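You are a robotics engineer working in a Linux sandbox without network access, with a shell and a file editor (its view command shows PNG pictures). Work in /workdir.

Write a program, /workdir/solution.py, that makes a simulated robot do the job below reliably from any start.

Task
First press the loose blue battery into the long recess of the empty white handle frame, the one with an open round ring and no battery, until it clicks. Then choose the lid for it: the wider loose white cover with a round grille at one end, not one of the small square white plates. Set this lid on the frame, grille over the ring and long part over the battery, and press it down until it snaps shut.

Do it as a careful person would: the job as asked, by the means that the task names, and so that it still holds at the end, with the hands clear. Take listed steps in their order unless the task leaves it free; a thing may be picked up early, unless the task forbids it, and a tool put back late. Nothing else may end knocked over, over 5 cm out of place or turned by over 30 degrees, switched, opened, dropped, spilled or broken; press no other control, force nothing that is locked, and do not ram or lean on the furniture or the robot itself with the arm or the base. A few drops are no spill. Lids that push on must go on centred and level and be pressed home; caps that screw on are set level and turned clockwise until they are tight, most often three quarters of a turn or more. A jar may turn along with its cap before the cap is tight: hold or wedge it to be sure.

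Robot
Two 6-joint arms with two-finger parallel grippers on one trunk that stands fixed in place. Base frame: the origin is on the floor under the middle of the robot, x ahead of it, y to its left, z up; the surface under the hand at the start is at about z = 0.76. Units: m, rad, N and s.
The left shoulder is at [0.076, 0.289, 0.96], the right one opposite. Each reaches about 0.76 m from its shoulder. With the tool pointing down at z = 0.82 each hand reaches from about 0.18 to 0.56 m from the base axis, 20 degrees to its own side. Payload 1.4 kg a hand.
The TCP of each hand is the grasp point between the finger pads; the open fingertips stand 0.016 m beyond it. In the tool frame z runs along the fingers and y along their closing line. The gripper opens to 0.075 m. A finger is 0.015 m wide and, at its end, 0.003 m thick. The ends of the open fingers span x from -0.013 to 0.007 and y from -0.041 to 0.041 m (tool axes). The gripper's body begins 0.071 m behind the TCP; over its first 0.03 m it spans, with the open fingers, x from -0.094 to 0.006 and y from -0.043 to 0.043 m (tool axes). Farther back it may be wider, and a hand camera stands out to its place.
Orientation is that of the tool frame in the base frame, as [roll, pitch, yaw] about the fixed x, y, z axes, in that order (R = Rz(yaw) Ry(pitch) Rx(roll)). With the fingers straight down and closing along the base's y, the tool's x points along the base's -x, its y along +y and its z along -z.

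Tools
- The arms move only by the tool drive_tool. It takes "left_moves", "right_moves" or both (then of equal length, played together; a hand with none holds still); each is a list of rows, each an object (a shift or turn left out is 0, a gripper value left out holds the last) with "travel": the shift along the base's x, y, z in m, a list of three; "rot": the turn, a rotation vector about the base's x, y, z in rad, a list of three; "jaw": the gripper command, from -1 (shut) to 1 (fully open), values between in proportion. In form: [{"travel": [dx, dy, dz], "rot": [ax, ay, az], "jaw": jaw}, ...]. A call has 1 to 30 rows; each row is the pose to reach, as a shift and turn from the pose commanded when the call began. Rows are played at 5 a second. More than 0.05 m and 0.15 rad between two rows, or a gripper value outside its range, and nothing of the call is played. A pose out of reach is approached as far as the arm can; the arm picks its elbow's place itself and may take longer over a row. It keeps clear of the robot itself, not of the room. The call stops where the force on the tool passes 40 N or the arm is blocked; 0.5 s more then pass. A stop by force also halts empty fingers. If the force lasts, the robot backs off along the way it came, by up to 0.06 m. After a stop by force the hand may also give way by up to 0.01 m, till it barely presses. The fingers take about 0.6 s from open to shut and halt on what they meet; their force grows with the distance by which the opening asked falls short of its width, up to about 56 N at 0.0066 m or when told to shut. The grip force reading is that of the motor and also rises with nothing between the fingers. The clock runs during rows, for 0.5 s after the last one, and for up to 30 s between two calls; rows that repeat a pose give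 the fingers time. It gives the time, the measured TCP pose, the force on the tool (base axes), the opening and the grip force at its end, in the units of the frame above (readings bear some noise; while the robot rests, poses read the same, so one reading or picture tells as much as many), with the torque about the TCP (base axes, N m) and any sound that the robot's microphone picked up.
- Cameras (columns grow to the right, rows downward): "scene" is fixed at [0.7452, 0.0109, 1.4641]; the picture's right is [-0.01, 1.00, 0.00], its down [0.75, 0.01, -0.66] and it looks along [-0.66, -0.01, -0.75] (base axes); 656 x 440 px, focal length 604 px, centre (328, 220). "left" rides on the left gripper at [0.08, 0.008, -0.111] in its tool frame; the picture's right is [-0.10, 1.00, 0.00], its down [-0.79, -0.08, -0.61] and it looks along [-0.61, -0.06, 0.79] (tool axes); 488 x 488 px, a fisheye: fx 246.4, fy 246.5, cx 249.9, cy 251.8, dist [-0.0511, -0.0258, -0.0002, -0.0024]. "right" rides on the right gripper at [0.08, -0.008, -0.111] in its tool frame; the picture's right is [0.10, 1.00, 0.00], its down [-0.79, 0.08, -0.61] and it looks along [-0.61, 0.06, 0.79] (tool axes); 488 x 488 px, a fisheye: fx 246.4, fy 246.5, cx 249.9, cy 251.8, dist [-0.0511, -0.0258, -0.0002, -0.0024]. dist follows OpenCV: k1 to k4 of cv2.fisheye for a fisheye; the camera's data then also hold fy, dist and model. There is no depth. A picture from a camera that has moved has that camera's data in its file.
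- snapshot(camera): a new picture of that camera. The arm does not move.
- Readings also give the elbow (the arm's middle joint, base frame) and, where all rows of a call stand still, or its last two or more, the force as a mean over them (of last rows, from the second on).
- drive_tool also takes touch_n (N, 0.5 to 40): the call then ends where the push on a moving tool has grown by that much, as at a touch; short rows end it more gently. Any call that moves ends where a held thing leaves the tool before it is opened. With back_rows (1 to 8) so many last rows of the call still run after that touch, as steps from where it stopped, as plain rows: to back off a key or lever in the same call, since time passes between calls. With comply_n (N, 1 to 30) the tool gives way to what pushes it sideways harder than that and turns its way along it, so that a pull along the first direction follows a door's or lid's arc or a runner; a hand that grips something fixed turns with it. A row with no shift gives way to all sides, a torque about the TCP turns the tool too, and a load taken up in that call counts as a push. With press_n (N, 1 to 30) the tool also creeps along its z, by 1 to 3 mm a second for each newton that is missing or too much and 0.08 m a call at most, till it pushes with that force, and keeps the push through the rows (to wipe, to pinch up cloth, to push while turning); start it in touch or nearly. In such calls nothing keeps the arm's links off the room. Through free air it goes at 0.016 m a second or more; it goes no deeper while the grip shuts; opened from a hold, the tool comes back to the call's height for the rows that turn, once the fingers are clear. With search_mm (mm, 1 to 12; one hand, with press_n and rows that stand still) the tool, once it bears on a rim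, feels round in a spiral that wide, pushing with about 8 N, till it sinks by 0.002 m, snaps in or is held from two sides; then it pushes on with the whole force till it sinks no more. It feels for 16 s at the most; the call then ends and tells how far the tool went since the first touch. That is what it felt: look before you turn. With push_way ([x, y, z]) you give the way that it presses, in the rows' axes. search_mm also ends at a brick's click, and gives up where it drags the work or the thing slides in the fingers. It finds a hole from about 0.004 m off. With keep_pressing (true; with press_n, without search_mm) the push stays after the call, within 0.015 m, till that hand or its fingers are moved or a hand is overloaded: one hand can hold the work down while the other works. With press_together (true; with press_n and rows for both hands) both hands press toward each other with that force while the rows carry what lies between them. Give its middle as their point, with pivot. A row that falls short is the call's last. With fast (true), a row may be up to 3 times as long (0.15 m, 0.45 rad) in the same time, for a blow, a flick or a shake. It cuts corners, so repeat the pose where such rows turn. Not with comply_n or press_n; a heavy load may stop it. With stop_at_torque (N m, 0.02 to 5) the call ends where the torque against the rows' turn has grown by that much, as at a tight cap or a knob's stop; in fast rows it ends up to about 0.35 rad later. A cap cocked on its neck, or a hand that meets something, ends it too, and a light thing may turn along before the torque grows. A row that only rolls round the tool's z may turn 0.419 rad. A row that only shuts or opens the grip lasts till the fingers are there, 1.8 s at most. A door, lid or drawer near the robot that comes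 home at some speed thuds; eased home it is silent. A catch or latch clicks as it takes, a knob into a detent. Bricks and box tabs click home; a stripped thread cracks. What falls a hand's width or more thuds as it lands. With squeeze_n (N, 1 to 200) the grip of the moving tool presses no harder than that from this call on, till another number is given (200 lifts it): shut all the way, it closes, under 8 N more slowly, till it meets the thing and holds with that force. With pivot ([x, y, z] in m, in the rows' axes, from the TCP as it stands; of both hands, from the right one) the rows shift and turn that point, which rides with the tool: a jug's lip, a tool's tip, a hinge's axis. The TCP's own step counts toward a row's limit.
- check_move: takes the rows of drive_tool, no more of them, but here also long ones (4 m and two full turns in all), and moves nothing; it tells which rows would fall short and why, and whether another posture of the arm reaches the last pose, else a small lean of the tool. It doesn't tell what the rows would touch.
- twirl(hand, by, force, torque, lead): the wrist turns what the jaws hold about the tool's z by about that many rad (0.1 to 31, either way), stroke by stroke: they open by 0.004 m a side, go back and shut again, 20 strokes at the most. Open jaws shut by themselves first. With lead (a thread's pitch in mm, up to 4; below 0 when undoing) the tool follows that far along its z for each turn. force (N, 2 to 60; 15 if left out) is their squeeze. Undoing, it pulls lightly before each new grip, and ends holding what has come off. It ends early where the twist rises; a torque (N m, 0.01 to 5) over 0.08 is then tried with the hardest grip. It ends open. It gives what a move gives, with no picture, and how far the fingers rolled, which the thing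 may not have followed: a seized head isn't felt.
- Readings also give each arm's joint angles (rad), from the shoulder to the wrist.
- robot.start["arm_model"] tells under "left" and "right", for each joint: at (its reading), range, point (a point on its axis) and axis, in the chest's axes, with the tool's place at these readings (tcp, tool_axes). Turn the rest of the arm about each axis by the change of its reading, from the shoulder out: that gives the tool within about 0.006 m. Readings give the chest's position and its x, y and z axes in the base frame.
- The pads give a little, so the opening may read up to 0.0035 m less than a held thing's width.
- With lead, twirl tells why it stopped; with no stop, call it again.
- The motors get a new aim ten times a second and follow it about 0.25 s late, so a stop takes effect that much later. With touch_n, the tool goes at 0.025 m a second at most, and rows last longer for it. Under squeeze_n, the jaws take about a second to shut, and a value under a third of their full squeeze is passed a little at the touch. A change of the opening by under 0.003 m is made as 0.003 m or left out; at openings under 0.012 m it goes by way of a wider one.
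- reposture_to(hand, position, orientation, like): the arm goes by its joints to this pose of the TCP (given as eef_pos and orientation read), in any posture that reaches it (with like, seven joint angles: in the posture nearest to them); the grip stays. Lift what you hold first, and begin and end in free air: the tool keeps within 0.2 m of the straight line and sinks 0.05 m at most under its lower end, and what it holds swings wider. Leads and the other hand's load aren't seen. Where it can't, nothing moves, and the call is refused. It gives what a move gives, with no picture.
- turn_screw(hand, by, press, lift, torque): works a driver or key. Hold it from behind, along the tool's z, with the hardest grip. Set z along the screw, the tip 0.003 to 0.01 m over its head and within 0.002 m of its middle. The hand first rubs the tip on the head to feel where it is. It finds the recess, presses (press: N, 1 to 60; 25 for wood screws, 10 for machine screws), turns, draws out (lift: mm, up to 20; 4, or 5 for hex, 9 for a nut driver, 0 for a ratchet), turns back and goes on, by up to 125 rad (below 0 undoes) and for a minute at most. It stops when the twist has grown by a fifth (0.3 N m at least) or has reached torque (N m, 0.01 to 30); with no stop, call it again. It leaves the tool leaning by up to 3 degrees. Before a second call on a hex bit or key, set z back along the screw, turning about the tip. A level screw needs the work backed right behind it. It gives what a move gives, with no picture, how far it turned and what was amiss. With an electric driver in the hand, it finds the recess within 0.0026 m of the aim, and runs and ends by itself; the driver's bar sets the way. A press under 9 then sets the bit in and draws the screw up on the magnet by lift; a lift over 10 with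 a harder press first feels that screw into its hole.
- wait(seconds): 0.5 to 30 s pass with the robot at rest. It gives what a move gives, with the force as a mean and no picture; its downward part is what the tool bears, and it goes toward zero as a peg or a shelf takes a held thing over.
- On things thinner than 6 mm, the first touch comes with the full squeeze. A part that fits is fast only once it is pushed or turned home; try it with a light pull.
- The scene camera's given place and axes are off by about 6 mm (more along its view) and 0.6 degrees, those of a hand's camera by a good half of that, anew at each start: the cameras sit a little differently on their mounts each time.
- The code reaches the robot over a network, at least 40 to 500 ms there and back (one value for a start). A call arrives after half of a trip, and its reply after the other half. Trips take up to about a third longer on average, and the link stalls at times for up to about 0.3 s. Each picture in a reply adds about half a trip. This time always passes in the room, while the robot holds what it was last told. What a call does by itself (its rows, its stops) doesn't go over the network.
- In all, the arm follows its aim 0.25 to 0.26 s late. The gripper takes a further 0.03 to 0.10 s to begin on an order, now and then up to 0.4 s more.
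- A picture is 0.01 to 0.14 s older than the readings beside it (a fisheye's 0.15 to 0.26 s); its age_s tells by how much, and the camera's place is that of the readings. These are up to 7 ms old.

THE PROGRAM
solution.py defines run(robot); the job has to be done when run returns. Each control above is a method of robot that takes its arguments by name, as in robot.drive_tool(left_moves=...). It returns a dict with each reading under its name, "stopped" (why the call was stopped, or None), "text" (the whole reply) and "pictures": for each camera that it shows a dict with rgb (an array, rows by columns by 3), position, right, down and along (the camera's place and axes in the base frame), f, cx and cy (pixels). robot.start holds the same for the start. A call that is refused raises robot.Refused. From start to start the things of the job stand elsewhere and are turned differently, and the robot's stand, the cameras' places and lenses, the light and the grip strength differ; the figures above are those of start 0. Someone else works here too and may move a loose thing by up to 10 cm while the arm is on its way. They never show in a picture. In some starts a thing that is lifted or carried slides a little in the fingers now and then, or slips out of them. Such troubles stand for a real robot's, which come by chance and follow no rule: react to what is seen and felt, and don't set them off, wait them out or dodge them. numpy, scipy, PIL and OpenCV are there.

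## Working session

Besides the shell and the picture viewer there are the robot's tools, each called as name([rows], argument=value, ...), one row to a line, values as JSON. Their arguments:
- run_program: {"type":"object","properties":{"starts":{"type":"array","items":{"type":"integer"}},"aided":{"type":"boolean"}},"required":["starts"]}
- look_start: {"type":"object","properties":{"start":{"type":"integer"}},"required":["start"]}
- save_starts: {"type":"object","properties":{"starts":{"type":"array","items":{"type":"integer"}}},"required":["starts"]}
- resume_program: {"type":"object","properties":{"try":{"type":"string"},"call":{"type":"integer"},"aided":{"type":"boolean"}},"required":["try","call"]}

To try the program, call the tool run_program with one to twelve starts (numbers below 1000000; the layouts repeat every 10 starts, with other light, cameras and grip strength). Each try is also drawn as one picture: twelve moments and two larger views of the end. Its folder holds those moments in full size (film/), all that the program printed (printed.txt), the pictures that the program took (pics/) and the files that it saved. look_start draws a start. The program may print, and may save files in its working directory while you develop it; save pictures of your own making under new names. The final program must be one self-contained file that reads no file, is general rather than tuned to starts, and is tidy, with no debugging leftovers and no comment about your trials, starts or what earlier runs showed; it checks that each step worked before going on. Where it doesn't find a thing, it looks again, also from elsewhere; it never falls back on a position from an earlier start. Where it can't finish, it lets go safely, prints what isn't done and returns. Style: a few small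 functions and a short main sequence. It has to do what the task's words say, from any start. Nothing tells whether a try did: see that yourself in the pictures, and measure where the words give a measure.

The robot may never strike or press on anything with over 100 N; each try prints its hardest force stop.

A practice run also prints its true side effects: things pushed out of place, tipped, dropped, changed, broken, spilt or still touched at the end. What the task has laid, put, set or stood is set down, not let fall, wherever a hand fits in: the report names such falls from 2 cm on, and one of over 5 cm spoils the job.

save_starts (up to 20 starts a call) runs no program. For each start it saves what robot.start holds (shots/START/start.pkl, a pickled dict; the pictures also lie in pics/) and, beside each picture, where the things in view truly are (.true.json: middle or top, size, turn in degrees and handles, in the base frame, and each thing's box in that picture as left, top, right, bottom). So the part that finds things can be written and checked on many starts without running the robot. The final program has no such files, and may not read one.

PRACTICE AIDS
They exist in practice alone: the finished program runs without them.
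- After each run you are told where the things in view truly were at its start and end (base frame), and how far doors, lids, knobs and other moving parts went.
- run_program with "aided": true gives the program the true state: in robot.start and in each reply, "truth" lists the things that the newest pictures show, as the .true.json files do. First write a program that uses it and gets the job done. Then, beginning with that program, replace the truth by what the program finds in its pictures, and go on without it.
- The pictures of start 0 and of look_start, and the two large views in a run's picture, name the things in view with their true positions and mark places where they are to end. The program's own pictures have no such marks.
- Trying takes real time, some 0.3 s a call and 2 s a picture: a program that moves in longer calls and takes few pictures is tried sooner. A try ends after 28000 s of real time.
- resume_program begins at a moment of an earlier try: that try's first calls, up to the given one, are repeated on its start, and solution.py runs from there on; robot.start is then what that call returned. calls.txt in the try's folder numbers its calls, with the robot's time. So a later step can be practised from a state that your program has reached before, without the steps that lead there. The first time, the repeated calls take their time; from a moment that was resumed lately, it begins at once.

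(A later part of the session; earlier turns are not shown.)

```bash
cd /workdir/dev; cat c1_geom.py c2_parts.py
```

```text
import copy
from collections import namedtuple
from contextlib import suppress

import cv2
import numpy as np
from numpy.linalg import inv, norm
from scipy.ndimage import map_coordinates
from scipy.spatial.transform import Rotation

MM, DEG = 1e-3, np.pi / 180
TABLE = 0.76
WORK_AREA = (0.12, 0.62), (-0.44, 0.44)


# ---------------------------------------------------------------- poses (4 x 4 matrices)

def pose(R=np.eye(3), p=(0, 0, 0)):
    T = np.eye(4)
    T[:3, :3], T[:3, 3] = R, p
    return T


def turn(w):
    return cv2.Rodrigues(np.array(w, float))[0]


def shift(x=0.0, y=0.0, z=0.0):
    return pose(p=(x, y, z))


def spin(x=0.0, y=0.0, z=0.0):
    return pose(turn((x, y, z)))


def apply(T, points):
    return np.asarray(points) @ T[:3, :3].T + T[:3, 3]


def gap(A, B):
    """Shift and rotation vector that lead from pose A to pose B."""
    return np.r_[B[:3, 3] - A[:3, 3], Rotation.from_matrix(B[:3, :3] @ A[:3, :3].T).as_rotvec()]


def heading(T):
    return np.arctan2(T[1, 0], T[0, 0])


def unit(v):
    return v / (norm(v, axis=-1, keepdims=True) + 1e-12)


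DOWN = spin(y=np.pi)


# ---------------------------------------------------------------- pictures

def sample(image, uv):
    return map_coordinates(image, [uv[..., 1], uv[..., 0]], order=1)


def greenness(rgb):
    return rgb @ np.float32([-0.5, 1, -0.5])


def blueness(rgb):
    return rgb @ np.float32([-0.62, -0.62, 0.88]) - 8


class View:
    """A picture with its lens and the camera's pose T."""

    def __init__(self, pic):
        self.rgb = pic["rgb"].astype(np.float32)
        axes = np.array([pic["right"], pic["down"], pic["along"]]).T
        self.T = pose(Rotation.from_matrix(axes).as_matrix(), pic["position"])
        self.f, self.c = np.array([pic["f"], pic.get("fy", pic["f"])]), np.array([pic["cx"], pic["cy"]])
        self.lens = [*pic["dist"][::-1], 1] if pic.get("model") == "fisheye" else None
        self.clear = np.ones(self.rgb.shape[:2], np.uint8)
        if self.lens:
            v, u = np.indices(self.clear.shape)
            self.clear[np.hypot(u - self.c[0], v - self.c[1]) > 0.975 * self.f[0]] = 0

    def without(self, shape, T, margin):
        """This view with a shape's place, and so many pixels round it, left out."""
        view = copy.copy(self)
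        view.clear = self.clear * (1 - cv2.dilate(shape.mask(self, inv(self.T) @ T), np.ones((2 * margin + 1,) * 2)))
        return view

    def project(self, P):
        r = np.hypot(P[..., 0], P[..., 1]) + 1e-12
        if self.lens:
            angle = np.minimum(np.arctan2(r, P[..., 2]), 1.35)
            d = angle * np.polyval(self.lens, angle ** 2)
        else:
            d = r / np.maximum(P[..., 2], 0.01)
        return P[..., :2] * (d / r)[..., None] * self.f + self.c

    def rays(self, uv):
        m = (uv - self.c) / self.f
        angle = d = norm(m, axis=-1, keepdims=True) + 1e-12
        for _ in range(10):
            angle = d / np.polyval(self.lens, angle ** 2) if self.lens else np.arctan(d)
        return np.concatenate([m * np.sin(angle) / d, np.cos(angle)], -1)


# ---------------------------------------------------------------- shapes of the parts (built in mm)

def path(corners, steps):
    """A closed outline through the corners, each side cut into so many steps."""
    corners = np.array(corners, float)
    return np.concatenate([np.linspace(a, b, n, endpoint=False)
                           for a, b, n in zip(corners, np.roll(corners, -1, 0), steps)])


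def revolve(profile, n=60):
    (r, z), a = profile.T, np.linspace(0, 2 * np.pi, n + 1)[:, None]
    return np.stack([r * np.cos(a), r * np.sin(a), z + 0 * a], -1)


def extrude(profile, x0, x1, n):
    rings = [np.c_[np.full(len(profile), x), profile] for x in np.linspace(x0, x1, n + 1)]
    return np.array([0 * rings[0] + rings[0].mean(0), *rings, 0 * rings[0] + rings[-1].mean(0)])


class Shape:
    """A surface of quads, made of swept grids, that knows its outline in a view."""

    def __init__(self, *grids, bare_ends=False):
        quads, ends, pairs = [], [], []
        for g in grids:
            g, h = g * MM, np.roll(g, -1, 1) * MM
            q = np.stack([g[:-1], g[1:], h[1:], h[:-1]], 2)
            face = sum(map(len, quads)) + np.arange(q[..., 0, 0].size).reshape(q.shape[:2])
            q = q.reshape(-1, 4, 3)
            outward = (np.cross(q[:, 2] - q[:, 0], q[:, 3] - q[:, 1]) * q.mean(1)).sum() > 0
            quads.append(q if outward else q[:, ::-1])
            for a, b, i, j in (g[:-1], g[1:], face, np.roll(face, 1, 1)), (g[1:-1], h[1:-1], face[:-1], face[1:]):
                ends.append(np.stack([a, b], 2).reshape(-1, 2, 3))
                pairs.append(np.c_[i.ravel(), j.ravel()])
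        self.quads, self.ends, self.pairs = map(np.concatenate, (quads, ends, pairs))
        q = self.quads
        self.normals = unit(np.cross(q[:, 2] - q[:, 0], q[:, 3] - q[:, 1]))
        self.shown = ~(bare_ends & (abs(self.normals[:, 0]) > 0.9))
        self.middle = (q.min((0, 1)) + q.max((0, 1))) / 2

    def facing(self, T):
        return self.shown & (((inv(T)[:3, 3] - self.quads.mean(1)) * self.normals).sum(1) > 0)

    def mask(self, view, T, zoom=1):
        return paint(view.project(apply(T, self.quads[self.facing(T)])) * zoom, np.multiply(view.clear.shape, zoom))

    def outline(self, view, T):
        """Points of the outline: on the shape, in the picture, their outward normals and weights."""
        sides = self.facing(T)[self.pairs]
        rim = np.flatnonzero(sides[:, 0] != sides[:, 1])
        P = self.ends[rim].mean(1)
        uv = view.project(apply(T, P))
        along = np.diff(view.project(apply(T, self.ends[rim])), axis=1)[:, 0]
        n = unit(along[:, ::-1] * [1, -1])
        out = view.project(apply(T, P + MM * self.normals[self.pairs[rim]].sum(1))) - uv
        n *= np.sign((n * out).sum(1))[:, None]
        inside = self.mask(view, T, 2)
        free = sample(inside, 2 * (uv + 1.2 * n)) + sample(inside, 2 * (uv + 3.5 * n)) == 0
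        self.rim = rim[free]  # DEV
        return P[free], uv[free], n[free], np.minimum(norm(along[free], axis=1) / 5, 1)


def paint(polygons, size):
    mask = np.zeros(size, np.uint8)
    for corners in np.round(polygons * 16).astype(np.int32):
        cv2.fillConvexPoly(mask, corners, 1, shift=4)
    return mask


def shell(half, rim, corner, back):
    """Cross-section of half a handle: open at the height rim, with rounded corners toward its back."""
    a = np.linspace(0, np.pi / 2, 6)
    rise = corner[1] * np.sign(rim - back)
    side = np.r_[np.c_[half - corner[0] * (1 - np.sin(a)), back + rise * (1 - np.cos(a))], [[half, rim]]]
    return path([*side, *side[::-1] * [-1, 1]], [1] * 6 + [12] + [1] * 6 + [6])


class Part:
    def __init__(self, name, shape, rest, blue=False):
        self.name, self.shape, self.rest, self.blue = name, shape, rest, blue
        self.at = None      # its pose when it was last seen
        self.home = None    # where it lay when it was first taken

    def lying(self, x, y, yaw):
        return shift(x, y, TABLE) @ spin(z=yaw) @ self.rest

    def cover(self, view):
        """+1 where the picture has this part's colour, -1 where it has the mat's, else 0."""
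        light = view.rgb.mean(-1)
        mat = greenness(view.rgb) > 0.1 * light + 3
        own = blueness(view.rgb) > 0 if self.blue else ~mat & (light > 0.8 * np.median(light[mat]))
        return (own.astype(np.float32) - (mat & ~own)) * view.clear


# The frame's and the lid's origins lie on the ring's axis, and x points from the handle's tail to the ring.
SEAM = 13.6   # the height at which the lid meets the frame
FRAME_GRIDS = (revolve(path([(22.8, 9.5), (27.4, 9.5), (26.8, 17.5), (22.8, 17.5)], [1, 2, 1, 2])),
               extrude(shell(17.5, SEAM, (8.2, 11.5), 0), -130, -23, 40))
LID_GRIDS = (revolve(path([(0.1, 0), (29.7, 0), (30.3, 34.3), (29.1, 35.3), (0.1, 35.3)], [1, 12, 1, 1, 1])),
             extrude(shell(17.8, 0, (10, 10), 14), -127, -22, 40),
             extrude(path([(-10.8, 10), (10.8, 10), (10.8, 14), (-10.8, 14)], [8, 1, 8, 1]), -131, -125, 2))
FRAME = Part("frame", Shape(*FRAME_GRIDS), np.eye(4))
LID = Part("lid", Shape(*LID_GRIDS), shift(z=13 * MM) @ spin(y=-6 * DEG))
FAN = Part("covered frame", Shape(*FRAME_GRIDS, *(grid + [0, 0, SEAM] for grid in LID_GRIDS)), np.eye(4))
BATTERY = Part("battery", Shape(
    extrude(revolve(np.array([[9.2, 0]]), 32)[:-1, 0, :2], -33.5, 33.5, 26), bare_ends=True), shift(z=9 * MM), blue=True)


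# ---------------------------------------------------------------- fitting shapes to pictures

def find_edges(view, part, uv, n, reach):
    """How far along each normal the part's colour ends, and where such an edge was found."""
    t = np.arange(-reach - 3, reach + 3.01, 0.5)
    xy = uv[:, None] + t[None, :, None] * n[:, None]
    colour, clear = np.stack([sample(c, xy) for c in cv2.split(view.rgb)], -1), sample(view.clear, xy)
    level = colour - 0.8 * colour.mean(-1, keepdims=True) if part.blue else greenness(colour)[..., None]
    k = np.arange(6, len(t) - 6)
    (inner, outer), (within, without) = ([np.mean([a[:, k + side * j] for j in (3, 4, 5)], 0) for side in (-1, 1)]
                                         for a in (level, colour))
    if part.blue:
        good = (blueness(within) > 0) & (blueness(without) < 0.5 * blueness(within))
    else:
        good = ((outer - inner > 9) & (inner < 0.45 * outer))[..., 0] & (within.mean(-1) > 40)
    good &= (clear[:, k - 3] > 0) & (clear[:, k + 5] > 0)
    rise = (sum(level[:, k + j] - level[:, k - j] for j in (1, 2, 3, 4)) * unit(outer - inner)).sum(-1)
    score = good * rise * (1 - 0.3 * abs(t[k]) / reach)
    i, best = np.arange(len(uv)), score.argmax(1)
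    low, step = inner[i, best], (outer - inner)[i, best]
    beyond = ((level[i[:, None], k[best, None] + np.arange(-3, 4)].sum(1) - 7 * low) * step).sum(1)
    return t[k[best]] + (3.5 - beyond / np.maximum((step * step).sum(1), 1)) / 2, score[i, best] > 0


def slopes(view, points, n, centre):
    """How far outline points move along their normals as the part shifts and turns about centre."""
    at = view.project(points)
    G = np.stack([((view.project(points + 1e-5 * d) - at) * n).sum(1) / 1e-5 for d in np.eye(3)], 1)
    return np.c_[G, np.cross(points - centre, G)], at


def fit(view, part, guess, doubt=(20 * MM, 3 * DEG), reaches=(12, 8, 5, 3, 2, 2)):
    """The part's pose near guess that suits the picture best, and the share of its outline that agrees."""
    middle = shift(*part.shape.middle)
    T = start = inv(view.T) @ guess @ middle
    prior = np.repeat(1 / np.square(doubt), 3)
    for reach in reaches:
        P, uv, n, weight = part.shape.outline(view, T @ inv(middle))
        in_view = weight[sample(view.clear, uv + 2 * n) > 0].sum()
        offset, found = find_edges(view, part, uv, n, reach)
        if found.sum() < 12:
            return guess, 0.0
        P, goal, n, weight = P[found] - middle[:3, 3], (uv + offset[:, None] * n)[found], n[found], weight[found]
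        for _ in range(4):
            J, at = slopes(view, apply(T, P), n, T[:3, 3])
            if part.blue:   # the battery looks the same however it rolls
                J[:, 3:] -= np.outer(J[:, 3:] @ T[:3, 0], T[:3, 0])
            miss = ((goal - at) * n).sum(1)
            w = weight / (1 + (miss / (0.2 * reach)) ** 2) / (0.35 * reach) ** 2
            step = np.linalg.solve(J.T @ (J * w[:, None]) + np.diag(prior), J.T @ (w * miss) + prior * gap(T, start))
            T = pose(turn(step[3:]) @ T[:3, :3], T[:3, 3] + step[:3])
    fit.last = dict(e=part.shape.rim[found], goal=goal, nn=n, w=weight, r=miss, seen=in_view)  # DEV
    return view.T @ T @ inv(middle), weight[abs(miss) < 1].sum() / max(in_view, 15)


def track(view, part, guess, doubt):
    """The part's pose near where it is expected; None if it isn't there."""
    T, share = fit(view, part, guess, doubt, (8, 5, 3, 2, 2))
    if share < 0.88:
        nearby = [guess @ shift(*d) for d in np.r_[np.zeros((1, 3)), np.eye(3), -np.eye(3)] * 8 * MM]
        T, share = max([(T, share)] + [fit(view, part, near, doubt) for near in nearby], key=lambda result: result[1])
    note('fit', view=view, part=part, T=T, share=share)  # DEV
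    return T if share > 0.68 else None


def candidates(view, part, cell=2 * MM, count=3):
    """Likely resting poses, by matching the part's footprint to the picture laid flat on the table."""
    x, y = np.meshgrid(*(np.arange(a - 0.09, b + 0.09, cell) for a, b in WORK_AREA))
    middle = apply(part.rest, part.shape.middle)
    uv = view.project(apply(inv(view.T), np.stack([x, y, 0 * x + TABLE + middle[2]], -1)))
    flat = cv2.remap(part.cover(view), uv.astype(np.float32), None, cv2.INTER_LINEAR)
    yaws, scores = np.arange(0, 180 if part.blue else 360, 8) * DEG, []
    for yaw in yaws:
        corners = apply(spin(z=yaw), apply(part.rest, part.shape.quads) - middle)
        foot = paint(corners[..., :2] / cell + 50, (101, 101)).astype(np.float32)
        around = cv2.dilate(foot, np.ones((9, 9))) - foot
        scores.append(cv2.filter2D(flat, -1, foot / foot.sum() - around / around.sum(), borderType=0))
    scores = np.array(scores)
    for _ in range(count):
        k, i, j = np.unravel_index(scores.argmax(), scores.shape)
        if scores[k, i, j] < 0.7:
            return
        yield part.lying(x[i, j], y[i, j], yaws[k]) @ shift(*-middle[:2])
        scores[np.cos(yaws - yaws[k]) > 0, max(i - 25, 0):i + 25, max(j - 25, 0):j + 25] = 0


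def detect(view, part):
    """The part's pose, looked for in the whole picture; None if it isn't there."""
    best, best_share = None, 0.62
    for guess in candidates(view, part):
        T, share = fit(view, part, guess, (20 * MM, 4 * DEG), (12, 10, 8, 5, 3, 2))
        body = part.shape.mask(view, inv(view.T) @ T)
        filled = (part.cover(view) * body).sum() / max(body.sum(), 1)
        detect.log.append((round(share, 2), round(filled, 2)))  # DEV
        if share > best_share and filled > 0.4 and abs(T[2, 3] - guess[2, 3]) < 45 * MM:
            best, best_share = T, share
    return best


detect.log = []  # DEV
```

```bash
cd /workdir/dev; cat c3_arm.py dbg.py hooks.py m1.py mk.sh
```

```text
# ---------------------------------------------------------------- the arms

class Trouble(Exception):
    """A step didn't work."""


class Arm:
    """One arm and its camera. Poses are true ones: the readings, corrected by what the camera has seen."""

    JOINTS = [0, 1, 3, 4, 5, 6]
    PLAY = np.array([0.22, 0.7, 0.3, 0.2, 0.35, 0.35]) * DEG    # how far friction holds each joint back
    TIP = np.array([6, 2, 16]) * MM                             # a fingertip's point, from its inner face
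    snapped = False                                             # whether a snap has been heard

    def __init__(self, robot, side):
        self.robot, self.side, self.reply = robot, side, robot.start
        model, chest = robot.start["arm_model"][side], robot.start["chest position"]
        self.zero, axes, points, self.limits = (np.array(model[k])[self.JOINTS] for k in ("at", "axis", "point", "range"))
        self.axes, self.points = unit(axes), points + chest
        self.tool = pose(Rotation.from_matrix(np.transpose(model["tool_axes"])).as_matrix(), np.add(model["tcp"], chest))
        self.aim = self.read()
        self.tilt, self.offset = np.eye(3), np.zeros(3)
        self.load = self.held = None   # the part in the hand, and its pose there
        self.mount = inv(self.read()) @ View(robot.start["pictures"][side]).T

    def read(self):
        R = Rotation.from_euler("xyz", self.reply[self.side + "_orientation"]).as_matrix()
        return pose(R, self.reply[self.side + "_eef_pos"])

    def opening(self):
        return self.reply[self.side + "_grip_width"]

    def azimuth(self, T):
        d = T[:3, 3] - self.points[0]
        return turn((0, 0, np.arctan2(d[1], d[0])))

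    def pose(self):
        T = self.read()
        A = self.azimuth(T)
        return pose(A @ self.tilt @ A.T @ T[:3, :3], T[:3, 3] + A @ self.offset)

    def as_read(self, T):
        A = self.azimuth(T)
        for _ in range(2):
            A = self.azimuth(shift(*-A @ self.offset) @ T)
        return pose(A @ self.tilt.T @ A.T @ T[:3, :3], T[:3, 3] - A @ self.offset)

    def correct(self, true):
        """From now on take the present readings to mean this pose."""
        T = self.read()
        A = self.azimuth(T)
        self.tilt, self.offset = A.T @ true[:3, :3] @ T[:3, :3].T @ A, A.T @ (true[:3, 3] - T[:3, 3])

    def forward(self, q):
        """The tool's pose at these joint angles, and its Jacobian."""
        T, lines = np.eye(4), []
        for axis, point, angle in zip(self.axes, self.points, q - self.zero):
            lines.append((T[:3, :3] @ axis, apply(T, point)))
            R = turn(axis * angle)
            T = T @ pose(R, point - R @ point)
        T = T @ self.tool
        return T, np.array([np.r_[np.cross(a, T[:3, 3] - p), a] for a, p in lines]).T

    def solve(self, T, spare=1.5 * DEG):
        """Joint angles for a pose in the readings' terms; None if it is out of reach."""
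        q = np.array([0, 0.6, 1.2, 1.2, np.pi / 2, 0])
        q[0] = self.zero[0] + self.axes[0, 2] * heading(self.azimuth(T) @ self.azimuth(self.tool).T)
        q[5] = gap(self.forward(q)[0], T)[3:] @ self.forward(q)[1][3:, 5]
        for _ in range(40):
            now, J = self.forward(q)
            miss = gap(now, T)
            if norm(miss) < 1e-5:
                return q
            step = np.linalg.solve(J.T @ J + 1e-5 * np.eye(6), J.T @ miss)
            q = np.clip(q + step / max(1, 3 * norm(step)), self.limits[:, 0] + spare, self.limits[:, 1] - spare)
        return None

    def room(self, T):
        """How far the joints stay from their limits at a pose; below 0 if it is out of reach."""
        q = self.solve(self.as_read(T))
        return -1 if q is None else min(np.min(q - self.limits[:, 0]), np.min(self.limits[:, 1] - q), 25 * DEG)

    def call(self, control, **arguments):
        reply = getattr(self.robot, control)(**arguments)
        Arm.snapped |= "snap" in reply.get("heard", "")
        return reply

    def rows(self, aims, **more):
        return {self.side + "_moves": [{"travel": g[:3].tolist(), "rot": g[3:].tolist(), **more}
                                       for g in (gap(self.aim, T) for T in aims)]}

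    def drive(self, aims, jaw={}, **options):
        """Play these aims as rows."""
        self.reply = self.call("drive_tool", **self.rows(aims, **jaw), **options)
        stop = self.reply["stopped"] or ("out of reach" if "out of reach" in self.reply["text"] else None)
        off = gap(aims[-1], self.read())  # DEV
        self.aim = self.read() if stop else aims[-1]
        note('drive', self, rows=len(aims), jaw=jaw, options=options, off=off)  # DEV
        if stop:   # the aim is left somewhere on the way: set it to where the hand is
            with suppress(self.robot.Refused):
                self.call("reposture_to", hand=self.side, position=self.reply[self.side + "_eef_pos"],
                          orientation=self.reply[self.side + "_orientation"], like=self.reply[self.side + "_joint angles"])
            raise Trouble(f"the {self.side} arm was stopped: {stop}")

    def way(self, stations, pace, swing):
        """Aims that lead through these joint positions, the tool on straight lines between them."""
        q, aims = self.solve(self.aim, -3 * DEG), []
        if q is None:
            q = np.array(self.reply[self.side + "_joint angles"])[self.JOINTS]
        for goal in stations:
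            (A, J), B, change = self.forward(q), self.forward(goal)[0], goal - q
            n = int(max(norm(gap(A, B)[:3]) / pace, 1.2 * abs(change).max() / swing, norm(J[3:] @ change) / swing)) + 1
            aims += [pose(self.forward(q + change * s)[0][:3, :3], A[:3, 3] + (B - A)[:3, 3] * s) for s in np.arange(1, n + 1) / n]
            q = goal
        return aims

    def follow(self, stations, pace, rest):
        aims = self.way(stations, pace, 0.12)
        aims += aims[-1:] * rest
        for i in range(0, len(aims), 22):
            self.drive(aims[i:i + 22])

    def can(self, poses):
        """Whether the hand gets through these poses without meeting the robot's body."""
        aims = self.way([self.joints_for(T) for T in poses], 1.0, 0.8)
        return "fall short" not in self.robot.check_move(**self.rows(aims[-30:]))["text"]

    def joints_for(self, T):
        q = self.solve(self.as_read(T))
        if q is None:
            raise Trouble(f"the {self.side} hand doesn't reach {T[:3, 3].round(3)}")
        return q

    def go(self, *poses, pace=30 * MM):
        self.follow([self.joints_for(T) for T in poses], pace, rest=1)

    def steer(self, T):
        """Move a short way exactly: each joint is aimed past its goal by what its friction holds it back."""
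        now, goal = self.solve(self.read(), -3 * DEG), self.joints_for(T)
        lead = self.PLAY * np.clip((goal - now) / (0.15 * DEG), -1, 1)
        self.follow([now + 0.7 * lead, goal + lead], 5 * MM, rest=2)

    def slide(self, travel, pace=10 * MM, rest=1):
        """Move the aim straight by a vector."""
        n = int(norm(travel) / pace) + 1
        self.drive([shift(*np.multiply(travel, min(i / n, 1))) @ self.aim for i in range(1, n + 1 + rest)])

    def grip(self, width, force=200):
        self.drive([self.aim] * 4, {"jaw": float(np.clip(width / 0.0375 - 1, -1, 1))}, squeeze_n=force)

    def look(self):
        picture = self.call("snapshot", camera=self.side)["pictures"][self.side]
        view = View(picture)
        view.T = self.pose() @ self.mount
        w = self.opening() / 2 / MM
        for side in (-1, 1):
            corners = np.array([(x, side * (w + y), z) for x, y, z in FINGER]) * MM
            hull = cv2.convexHull(view.project(apply(inv(self.mount), corners)).astype(np.float32))
            view.clear[paint([hull[:, 0]] * np.ones(1), view.clear.shape) > 0] = 0
        note('look', self, picture=picture, view=view)  # DEV
        return view

    def calibrate(self):
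        """Find where the camera sits on its mount, from the tips of the open fingers in its picture."""
        view, half = self.look(), self.opening() / 2 + self.TIP[1]
        tips = np.array([(self.TIP[0], side * half, self.TIP[2]) for side in (-1, 1)])
        seen = []
        for u, v in np.round(view.project(apply(inv(self.mount), tips))).astype(int):
            patch = cv2.resize(cv2.GaussianBlur(view.rgb[v - 22:v + 26, u - 22:u + 22, 1], (0, 0), 0.6), None, fx=4, fy=4)
            dark = (patch < (np.percentile(patch, 4) + np.median(patch)) / 2).astype(np.uint8)
            dark = cv2.morphologyEx(dark, cv2.MORPH_OPEN, cv2.getStructuringElement(cv2.MORPH_ELLIPSE, (11, 11)))
            _, labels, stats, _ = cv2.connectedComponentsWithStats(dark)
            y, x = np.nonzero(labels == 1 + stats[1:, 4].argmax())
            seen.append((u - 22 + (x[y < y.min() + 12].mean() - 1.5) / 4, v - 22 + (y.min() - 1.5) / 4))
        rays = view.rays(np.array(seen)) @ self.mount[:3, :3].T
        ranges = np.linalg.lstsq(np.c_[-rays[0], rays[1]], tips[1] - tips[0], rcond=None)[0]
        places = tips - rays * ranges[:, None]
        if norm(places[0] - places[1]) > 1.2 * MM or norm(places[0] - self.mount[:3, 3]) > 16 * MM:
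            return False
        self.mount = pose(self.mount[:3, :3], places.mean(0))
        return True


FINGER = [(7.5, -1, 17), (7.5, 4, 17), (-10, -1, 17), (8, 30, -60), (-50, -1, -60), (8, -1, -60)]


import pickle, json
def draw(view, items, box=None, k=3, centre=None):
    im = cv2.resize(view.rgb[..., ::-1].astype(np.uint8), None, fx=k, fy=k, interpolation=cv2.INTER_CUBIC)
    cl = cv2.resize(view.clear, None, fx=k, fy=k, interpolation=cv2.INTER_NEAREST)
    im[(cl - cv2.erode(cl, np.ones((3, 3)))) > 0] = (255, 255, 0)
    allp = []
    for (part, T), col in zip(items, [(0, 0, 255), (0, 255, 255), (255, 0, 255)]):
        e, uv, n, _ = part.shape.outline(view, inv(view.T) @ T); allp.append(uv)
        for p in uv: cv2.circle(im, tuple(np.round(((p + 0.5) * k - 0.5) * 16).astype(int)), 16, col, -1, cv2.LINE_AA, 4)
    if box:
        if centre is None: allp = np.concatenate(allp); centre = (allp.max(0) + allp.min(0)) / 2
        im = cv2.getRectSubPix(im, box, (float(centre[0] * k), float(centre[1] * k)))
    return im
def montage(ims, cols, path):
    ims = list(ims)
    while len(ims) % cols: ims.append(ims[0] * 0)
    cv2.imwrite(path, np.vstack([np.hstack(ims[i:i + cols]) for i in range(0, len(ims), cols)]))
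NAMES = {'frame': 'handle frame', 'lid': 'rear shell', 'battery': 'battery cell'}
def true_pose(things, part):
    t = [t for t in things if t['name'] == NAMES[part.name]]
    if not t: return None
    t = t[0]; T = part.lying(t['centre'][0], t['centre'][1], (t['yaw'] + 90) * DEG)
    return T @ shift({'frame': 0.0515, 'lid': 0.051, 'battery': 0}[part.name])
def fmt(g): return '[%6.1f %6.1f %6.1f mm | %5.1f %5.1f %5.1f deg]' % (*(g[:3] * 1000), *(g[3:] / DEG))


LOG = []
def note(kind, arm=None, **k):
    if kind == 'drive':
        r = arm.reply; s = arm.side
        extra = [l for l in r['text'].split('\n') if l.split(':')[0].replace('left_', '').replace('right_', '') not in ('clock', 'eef_pos', 'orientation', 'contact_force', 'wrist_torque', 'grip_width', 'finger_force', 'joint angles', 'elbow', 'chest position', 'chest axes', 'mean force') and 'joints allow' not in l]
        print('%3d' % getattr(arm.robot, 'n', 0) + ' t%5.1f %s p%s off%s F%s w%.1f %s %s %s' % (r['clock'], s[0], (arm.pose()[:3, 3] * 1000).round(0), (k['off'][:3] * 1000).round(0), np.round(r[s + '_contact_force']), r[s + '_grip_width'] * 1000, '', str(extra)[:60] if extra else '', truth_text(r)))
        LOG.append(dict(kind=kind, side=s, reply={a: b for a, b in r.items() if a != 'pictures'}, aim=arm.aim, **k))
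    elif kind == 'look':
        LOG.append(dict(kind=kind, side=arm.side, picture=k['picture'], T=k['view'].T.copy(), clear=np.packbits(k['view'].clear), read=arm.read(), mount=arm.mount.copy(), opening=arm.opening(), fits=[]))
    elif kind == 'fit':
        [l for l in LOG if l['kind'] == 'look'][-1]['fits'].append((k['part'].name, inv(k['view'].T) @ k['T'], k['share']))
def save_log(): pickle.dump(LOG, open('log.pkl', 'wb'))
def logged_view(l):
    v = View(l['picture']); v.T = l['T']; v.clear = np.unpackbits(l['clear'])[:v.clear.size].reshape(v.clear.shape); return v
PARTS = {p.name: p for p in (FRAME, LID, BATTERY, FAN)}
def truth_text(r):
    th = r.get('truth')
    F = true_pose(th, FRAME) if th else None
    if F is None: return ''
    return 'F%s %d ' % ((F[:2, 3] * 1000).round(), round(heading(F) / DEG)) + ' '.join('%s%s y%d t%d z%d' % (t['name'][0], (apply(inv(F), t['centre']) * 1000).round(1), round((t['yaw'] + 90 - heading(F) / DEG + 90) % 180 - 90), t['tilt'], round(t['foot_top_z'][0] * 1000 - 760)) for t in th if t['name'] in ('battery cell', 'rear shell') and norm(t['centre'] - F[:3, 3]) < 0.115)
def shares(): return ' '.join('%s%.2f' % (n[0], s) for n, T, s in [l for l in LOG if l['kind'] == 'look'][-1]['fits']) + ' #%d' % (len([l for l in LOG if l['kind'] == 'look']) - 1)


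import base64, zlib
STATES = {}
ARMS = []
RESUME = None
class Spy:
    """Counts the calls and keeps the program's state before each."""
    def __init__(self, robot): self._r, self.n = robot, (RESUME or {}).get('n', 0)
    def __getattr__(self, k):
        v = getattr(self._r, k)
        if k in ('start', 'Refused'): return v
        def call(*a, **kw):
            STATES[self.n] = dict(n=self.n, snapped=Arm.snapped, parts={n: (p.at, p.home) for n, p in PARTS.items()}, arms=[{k: (x.name if isinstance(x, Part) else {a: b for a, b in x.items() if a not in ('pictures', 'truth')} if k == 'reply' else x) for k, x in a.__dict__.items() if k != 'robot'} for a in ARMS])
            self.n += 1
            return v(*a, **kw)
        return call
def restore(robot):
    for d in RESUME['arms']:
        a = Arm.__new__(Arm); a.__dict__.update(d); a.robot = robot; a.load = PARTS.get(d['load']); ARMS.append(a)
    for n, T in RESUME['parts'].items(): PARTS[n].at, PARTS[n].home = T
    Arm.snapped = RESUME['snapped']
    return ARMS
def dev_run(robot, main):
    robot = Spy(robot)
    import sys, traceback
    real = sys.stdout; sys.stdout = open('out.txt', 'w')
    try: main(robot)
    except Exception: traceback.print_exc(file=sys.stdout); traceback.print_exc(limit=-2, file=real)
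    finally:
        sys.stdout.close(); sys.stdout = real
        print(''.join(l for l in open('out.txt') if l[0].isupper())[-600:])
        try: robot.__getattr__('snapshot')(camera='scene')
        except Exception: pass
        save_log(); pickle.dump(STATES, open('states.pkl', 'wb'))


def run(robot):
    dev_run(robot, main)

def main(robot):
    arms = ARMS; arms += [Arm(robot, 'left'), Arm(robot, 'right')]
    print([a.calibrate() for a in arms])
    find(arms, FRAME); first = FRAME.at
    fit_battery(arms); print('BATTERY OK')
    Arm.snapped = False
    fit_lid(arms); print('LID OK')
    FRAME.home = first if FRAME.home is None else FRAME.home
    put_back(arms); print('BACK OK')
#!/bin/bash
# mk.sh exp.py [run call]
cd /workdir/dev; cat c1_geom.py c2_parts.py dbg.py hooks.py c3_arm.py c4_steps.py "$1" > ../solution.py
if [ -n "$2" ]; then python3 - "$2" "$3" >> ../solution.py <<'P'
import sys,glob,pickle,base64,zlib
a=sys.argv[1].split(':')
S=pickle.load(open(glob.glob(f'/workdir/runs/{int(a[0]):03d}_'+('start'+a[1] if a[1:] else '*')+'/states.pkl')[0],'rb'))
print('\nRESUME = pickle.loads(zlib.decompress(base64.b64decode(%r)))'%base64.b64encode(zlib.compress(pickle.dumps(S[int(sys.argv[2])]))))
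P
fi
python3 -m py_compile ../solution.py
```

```bash
cd /workdir/dev; cat c4_steps.py
```

```text
# ---------------------------------------------------------------- finding the parts

def level(part, T):
    """The pose of a part that lies on the table where T has it."""
    flat = part.lying(0, 0, heading(T))
    return shift(*(apply(T, part.shape.middle) - apply(flat, part.shape.middle))[:2]) @ flat


def sight(arm, part, view=None):
    """Find a part on the table with a hand's camera, and correct the arm's readings so that it lies flat there."""
    view = view or arm.look()
    doubt = (15 * MM, (0.5 if part.blue else 2) * DEG)
    seen = None if part.at is None else track(view, part, part.at, doubt)
    if seen is None:
        seen = detect(view, part)
        if seen is None:
            raise Trouble(f"the {part.name} isn't seen")
        seen = fit(view, part, level(part, seen), doubt)[0] if part.blue else seen
    print('     see', part.name, shares(), 'fix', fmt(gap(level(part, seen), seen)), '' if part.at is None else 'moved %s %.1f' % ((gap(part.at, level(part, seen))[:2] * 1000).round(1), gap(part.at, level(part, seen))[5] / DEG))  # DEV
    part.at = level(part, seen)
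    arm.correct(part.at @ inv(seen) @ view.T @ inv(arm.mount))


def park(arm):
    """Take a hand up and out to its own side."""
    place = shift(0.27, 0.36 * np.sign(arm.points[0, 1]), TABLE + 0.19) @ DOWN
    if norm(gap(arm.aim, place)[:3]) > 0.04:
        up = shift(z=max(TABLE + 0.11 - arm.pose()[2, 3], 0)) @ arm.pose()
        arm.go(*[up] * int(arm.room(up) > 0), place, pace=40 * MM)


def scout(arms, part):
    """Look for a part with each hand's camera from several places."""
    for arm in arms:
        for x, y in (0.3, 0.2), (0.42, 0.24), (0.42, 0.06), (0.27, 0.03), (0.3, 0.38):
            arm.go(shift(x, y * np.sign(arm.points[0, 1]), TABLE + 0.12) @ spin(y=-15 * DEG) @ DOWN)
            with suppress(Trouble):
                sight(arm, part)
                return park(arm)
        park(arm)
    raise Trouble(f"the {part.name} wasn't found")


def overview(arms):
    for arm in arms:
        park(arm)
    return View(arms[0].call("snapshot", camera="scene")["pictures"]["scene"])


def find(arms, *parts):
    """Find parts anywhere: with the fixed camera, else with the hands'."""
    view = overview(arms)
    for part in parts:
        seen = detect(view, part)
        print('   find', part.name, detect.log[-3:], None if seen is None else level(part, seen)[:2, 3].round(3)); detect.log.clear()  # DEV
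        part.at = None if seen is None else level(part, seen)
        if seen is None:
            scout(arms, part)


def watch(arm):
    """See how the load sits in the hand and where the frame lies. Returns the load's pose on the frame."""
    view, part = arm.look(), arm.load
    T = track(view if part.blue else view.without(FRAME.shape, FRAME.at, 7), part, arm.pose() @ arm.held, (8 * MM, 6 * DEG))
    if T is None:
        raise Trouble(f"the {part.name} isn't seen in the hand")
    arm.held = inv(arm.pose()) @ T
    sight(arm, FRAME, view.without(part.shape, T, 2))
    print('     rel', fmt(gap(np.eye(4), inv(FRAME.at) @ arm.pose() @ arm.held)), 'hand', fmt(gap(DOWN, inv(arm.held))))  # DEV
    return inv(FRAME.at) @ arm.pose() @ arm.held


# ---------------------------------------------------------------- picking up and putting down

Hold = namedtuple("Hold", "pose wide width force cost")


def hold(x, z, yaw, wide, width, force, lean=0, aside=0, cost=0):
    """A hand's pose on a part, its opening before and in the grip, and how poor a choice it is (mm, degrees, N)."""
    T = shift(x * MM, 0, z * MM) @ spin(z=yaw * DEG) @ spin(y=-lean * DEG) @ DOWN @ shift(aside * MM, 0, -12.5 * MM)
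    return Hold(T, wide * MM, width * MM, force, (cost + 0.4 * abs(lean)) * DEG)


BY_SIDES = [hold(-75, 8, yaw, 60, 35, 25, lean) for yaw in (0, 180) for lean in (0, 12)]
HOLDS = {
    BATTERY: [hold(0, 0, 180, 40, 17, 200, lean) for lean in (0, 8, 16, -8)],
    LID: [hold(0, 22.5, yaw, 75, 59, 20, lean, cost=0.3 * abs(abs(yaw) - 90))
          for yaw in (90, -90, 135, -135, 45, -45) for lean in (0, 8, 16)],
    FRAME: BY_SIDES + [hold(-38, 11, yaw, 52, 32, 15, aside=4, cost=10) for yaw in (90, -90)],
    FAN: BY_SIDES + [hold(0, 36, yaw, 75, 59, 25, cost=10) for yaw in range(0, 360, 30)]}
BY_TAIL = hold(-112, 8, 180, 60, 35, 40)


def plan(arms, part, *routes):
    """The arm, hold and route with most room in the joints for moving a part; None if none will do."""
    options = [(arm, grip, route, [T @ grip.pose for T in (shift(z=0.05) @ route[0], *route, shift(z=0.04) @ route[-1])])
               for arm in arms for grip in HOLDS[part] for route in routes]
    rooms = [min(map(arm.room, poses)) for arm, _, _, poses in options]
    for i in np.argsort([grip.cost - room for (_, grip, _, _), room in zip(options, rooms)], kind="stable"):
        arm, grip, route, poses = options[i]
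        if rooms[i] > 7 * DEG and arm.can([shift(z=-8 * MM) @ T for T in poses]):
            print('   plan', part.name, arm.side, 'room %.0f' % (rooms[i] / DEG), fmt(gap(DOWN, grip.pose)))  # DEV
            return arm, grip, route


def pick(arm, part, grip):
    """Come down on a part in stages, following it if it isn't where it was, and grip it."""
    arm.grip(grip.wide)
    for _ in range(4):
        for height, bound in (0.065, 0.03), (0.028, 0.008), (0.0, 0.004):
            expected = part.at
            (arm.go if height > 0.05 else arm.steer)(shift(z=height) @ part.at @ grip.pose)
            sight(arm, part)
            if norm(gap(expected, part.at) * [1, 1, 0, 0, 0, 0.05]) > bound:
                arm.slide([0, 0, 0.065 - height])
                break
        else:
            arm.grip(0, grip.force)
            if abs(arm.opening() - grip.width) > 0.18 * grip.width:
                raise Trouble(f"the fingers didn't close on the {part.name}")
            arm.load, arm.held, arm.wide = part, inv(arm.pose()) @ part.at, grip.wide
            return
    raise Trouble(f"the hand didn't get to the {part.name}")


def carry(arm, *poses, pace=20 * MM):
    """Take the load through these poses."""
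    width = arm.opening()
    arm.go(*(T @ inv(arm.held) for T in poses), pace=pace)
    if arm.opening() < 0.6 * width:
        raise Trouble(f"the {arm.load.name} slipped out")


def put(arm, T):
    """Set the load down at a pose on the table, let go and rise."""
    carry(arm, shift(z=0.012) @ T)
    arm.steer(shift(z=-0.003) @ T @ inv(arm.held))
    release(arm)


def release(arm):
    arm.load = None
    arm.grip(arm.wide)
    arm.go(shift(z=0.045) @ arm.pose())


def bring(arm, place):
    """Steer the load to a pose on the frame, and see where it has got to."""
    arm.steer(FRAME.at @ place @ inv(arm.held))
    return watch(arm)


# ---------------------------------------------------------------- the work place

def placed(middle, yaw):
    """The frame's pose with its middle at a place on the table."""
    return FRAME.lying(*middle[:2], yaw) @ shift(-FRAME.shape.middle[0])


def middle(T):
    return apply(T, FRAME.shape.middle)[:2]


def near(A, B, distance, angle):
    return norm(middle(A) - middle(B)) < distance and abs(gap(A, B)[5]) < angle * DEG


BENCH = placed((0.35, 0), np.pi)   # ring toward the robot: both hands reach all of the frame here


def free_bench(*parts):
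    """The bench, shifted aside as far as these parts are in the way."""
    others = np.concatenate([apply(part.at, part.shape.quads[:, 0])[:, :2] for part in parts])
    benches = [shift(x, y) @ BENCH for x in (0, -0.03) for y in (0, 0.02, -0.02, 0.04, -0.04)]
    return max(benches, key=lambda T: min(norm(others - middle(T), axis=1).min(), 0.1))


def move(arms, part, goal, bench):
    """Take the frame to a pose just above the table. It is turned on the bench, in two goes if need be."""
    for _ in range(3):
        start, yaw = part.at, heading(part.at)
        halfway = placed(middle(bench), yaw + gap(start, goal)[5] / 2)
        routes = ([start, placed(middle(bench), yaw), placed(middle(bench), heading(end)), end] for end in (goal, halfway))
        choice = next(filter(None, (plan(arms, part, route) for route in routes)), None)
        if choice is None:
            raise Trouble(f"no hand can move the {part.name}")
        arm, grip, route = choice
        pick(arm, part, grip)
        FRAME.home = part.at if FRAME.home is None else FRAME.home
        carry(arm, *(shift(z=0.016) @ T for T in (part.at, *route[1:-1])))
        put(arm, route[-1])
        find(arms, part)
        if near(part.at, goal, 0.025, 14):
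            return
    raise Trouble(f"the {part.name} didn't get to its place")


def to_bench(arms, *others):
    if not near(FRAME.at, BENCH, 0.06, 20):
        bench = free_bench(*others)
        move(arms, FRAME, bench, bench)


# ---------------------------------------------------------------- the battery

def cell(x, z, dip=4.5):
    """A pose of the battery on the frame, in mm, with its end toward the frame's tail dipped."""
    return shift(x * MM, 0, z * MM) @ spin(y=-dip * DEG)


def take(arms, part, place, lift):
    """Pick a part up and bring it to a pose above the frame. Returns the arm that holds it."""
    starts = (part.at, part.at @ spin(z=np.pi))[:1 + part.blue]
    choice = plan(arms, part, *([start, FRAME.at @ place] for start in starts))
    if choice is None:
        raise Trouble(f"no hand can take the {part.name} to the frame")
    arm, grip, (part.at, _) = choice
    if part.blue and norm(apply(inv(FRAME.at), part.at[:3, 3])[:2] * [1, 3] + [0.085, 0]) < 0.04:
        grip = grip._replace(wide=0.022)   # it lies between the frame's walls
    pick(arm, part, grip)
    arm.steer(shift(z=lift) @ arm.pose())
    carry(arm, FRAME.at @ place, pace=30 * MM)
    watch(arm)
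    return arm


def lay_battery(arm):
    """Lower the battery into the recess tail end first, draw it against the wall there and let go."""
    bring(arm, cell(-82, 33))
    for _ in range(3):
        off = gap(cell(-82, 28), bring(arm, cell(-82, 28)))
        if abs(off[0]) < 2.5 * MM and abs(off[1]) < 2 * MM:
            break
    at = bring(arm, cell(-82, 21))
    for _ in range(3):
        before, x = FRAME.at, at[0, 3]
        at = bring(arm, cell(-90.5, 20))
        dragged = (inv(before) @ FRAME.at)[0, 3] < -1.5 * MM
        if dragged and (at[0, 3] < -86 * MM or abs(at[0, 3] - x) < MM):
            break
    if at[2, 3] > 18.5 * MM:
        bring(arm, cell(at[0, 3] / MM - 1, 17.5, 3))
    for _ in range(4):
        arm.grip(0.022)
        if arm.opening() > 0.0213:
            break
        arm.grip(0)   # the fingers are jammed between the frame's walls
        arm.steer(shift(z=0.003) @ arm.pose())
    arm.load = None
    arm.steer(shift(z=0.02) @ arm.pose())


def press_battery(arm):
    """Press on the battery's middle with the fingertips, harder and harder till it clicks."""
    arm.grip(0.010)
    hand = pose((inv(FRAME.at) @ arm.pose())[:3, :3]) @ shift(-0.003, 0, -0.016)
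    for height in 33, 27:
        arm.steer(FRAME.at @ cell(-87, height, 0) @ hand)
        sight(arm, FRAME)
    arm.steer(FRAME.at @ cell(-87, 20, 0) @ hand)
    for _ in range(10):
        if not Arm.snapped:
            arm.slide([0, 0, -0.006], pace=4 * MM, rest=2)
    arm.slide([0, 0, -0.008], pace=4 * MM, rest=2)
    arm.go(shift(z=0.04) @ arm.pose())


def fit_battery(arms):
    find(arms, FRAME, BATTERY, LID)
    to_bench(arms, BATTERY, LID)
    arm = take(arms, BATTERY, cell(-82, 42), 0.03)
    lay_battery(arm)
    press_battery(arm)
    if not Arm.snapped:
        raise Trouble("the battery didn't click")


# ---------------------------------------------------------------- the lid

def over(x, z, dip=0):
    """A pose of the lid on the frame, in mm from its seat, with the grille's end dipped."""
    return shift(x * MM, 0, (SEAM + z) * MM) @ spin(y=dip * DEG)


def lay_lid(arm):
    """Lower the lid a little beyond the ring, draw it back till its rim has the ring, and let go."""
    bring(arm, over(12, 26, 2))
    for _ in range(3):
        off = gap(over(12, 22, 2), bring(arm, over(12, 22, 2)))
        if abs(off[0]) < 2.5 * MM and abs(off[1]) < 2 * MM:
            break
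    bring(arm, over(12, 13, 2))
    for place in over(5, 10, 2), over(4, 4, 2), over(-4, 4, 2), over(-3, 0, 0):
        arm.steer(FRAME.at @ place @ inv(arm.held))
    release(arm)


def pinch_lid(holder, pincher):
    """Lift the covered frame by its tail, lean it toward the other hand, and press the lid home between its fingers."""
    pick(holder, FAN, BY_TAIL)
    raised = shift(z=0.042) @ BENCH
    leaning = raised @ shift(z=SEAM * MM) @ spin(x=45 * DEG) @ shift(z=-SEAM * MM)
    pincher.grip(0.06)
    carry(holder, shift(z=0.03) @ FAN.at, raised, leaning)
    across = shift(-0.046, 0, SEAM * MM) @ spin(x=-90 * DEG) @ spin(z=np.pi) @ DOWN
    T = holder.pose() @ holder.held
    pincher.go(T @ across @ shift(z=-0.09), T @ across @ shift(z=-0.045))
    seen, share = fit(pincher.look(), FAN, T, (10 * MM, 5 * DEG)); note('fit', view=View(LOG[-1]['picture']), part=FAN, T=View(LOG[-1]['picture']).T @ inv(LOG[-1]['T']) @ seen, share=share); print('     side', share, fmt(gap(np.eye(4), inv(T) @ seen)))  # DEV
    pincher.go(T @ across @ shift(z=-0.003), pace=15 * MM)
    seen, share = fit(pincher.look(), FAN, T, (10 * MM, 5 * DEG)); note('fit', view=View(LOG[-1]['picture']), part=FAN, T=View(LOG[-1]['picture']).T @ inv(LOG[-1]['T']) @ seen, share=share); print('     side', share, fmt(gap(np.eye(4), inv(T) @ seen)))  # DEV
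    pincher.grip(0)
    if not Arm.snapped:
        holder.grip(0.04)
        holder.grip(0, BY_TAIL.force)
    pincher.grip(0.06)
    pincher.go(pincher.pose() @ shift(z=-0.09))
    park(pincher)
    carry(holder, shift(z=0.03) @ BENCH)
    put(holder, BENCH)


def fit_lid(arms):
    find(arms, FRAME, LID)
    to_bench(arms, LID)
    lay_lid(take(arms, LID, over(12, 32, 2), 0.036))
    find(arms, FAN)
    pinch_lid(*arms)
    if not Arm.snapped:
        raise Trouble("the lid didn't snap")


def put_back(arms):
    find(arms, FAN)
    if not near(FAN.at, FRAME.home, 0.025, 14):
        move(arms, FAN, FRAME.home, BENCH)
```

```bash
cd /workdir; cat dev/show.py dev/lib.py dev/rep.sh; ls runs/048_start22 runs/048_start22/pics; python3 dev/show.py 48 2 2 0,0,488,488
```

```text
exec(open('/workdir/dev/lib.py').read())
Ls=looks(sys.argv[1]); idx=[int(a) for a in sys.argv[2].split(',')]; k=float(sys.argv[3]) if len(sys.argv)>3 else 2
box=[int(a) for a in sys.argv[4].split(',')] if len(sys.argv)>4 else [84,20,404,320]
ims=[]
for i in idx:
    l=Ls[i]; v=logged_view(l); im=draw(v,[(PARTS[n],v.T@T) for n,T,s in l['fits'][-3:]],k=k)[int(box[1]*k):int(box[3]*k),int(box[0]*k):int(box[2]*k)].copy()
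    cv2.putText(im,str(i%len(Ls))+' '+' '.join('%s %.2f'%(n[0],s) for n,T,s in l['fits']),(5,20),0,0.6,(255,255,255)); ims.append(im)
montage(ims,min(len(ims),max(1,1950//ims[0].shape[1])),'/workdir/pics/m0.png'); print(len(Ls))
for f in ('c1_geom','c2_parts','dbg','hooks','c3_arm','c4_steps'): exec(open(f'/workdir/dev/{f}.py').read())
import glob,sys
def folder(run):
    a=str(run).split(':'); return glob.glob(f'/workdir/runs/{int(a[0]):03d}_'+('start'+a[1] if a[1:] else '*'))[0]
def load(run): return pickle.load(open(folder(run)+'/log.pkl','rb'))
def looks(run): return [l for l in load(run) if l['kind']=='look']
#!/bin/bash
# rep.sh run[:start] firstcall
IFS=: read r s <<< "$1"; for d in /workdir/runs/$(printf %03d $r)_start${s:-*}*; do echo == $d
grep -v "see frame\|plan " $d/out.txt | awk -v n=${2:-0} -v m=${3:-999} '$2 ~ /^t/ {on = ($1+0 >= n && $1+0 <= m)} on' | sed 's/ hand \[\(.*\) deg.*/ h\1/; s/\[ \+/[/g; s/ \+/ /g; s/\. / /g; s/\.\]/]/g; s/ t \?[0-9.]* [lr] p\[[^]]*\]//; s/ mm//g; s/ deg//g' | sed "${NOB:+s/ b\[.*z[-0-9]*//}" | awk '/^ rel/{printf "%s", $0; next} {printf "\n%s", $0}' | cut -c1-200; echo; done
runs/048_start22:
calls.txt
film
film.png
log.pkl
out.txt
pics
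printed.txt
solution.py
states.pkl

runs/048_start22/pics:
000_left.json
000_left.png
000_right.json
000_right.png
000_scene.json
000_scene.png
001_left.json
001_left.png
002_right.json
002_right.png
006_scene.json
006_scene.png
007_scene.json
007_scene.png
014_right.json
014_right.png
015_scene.json
015_scene.png
3
```

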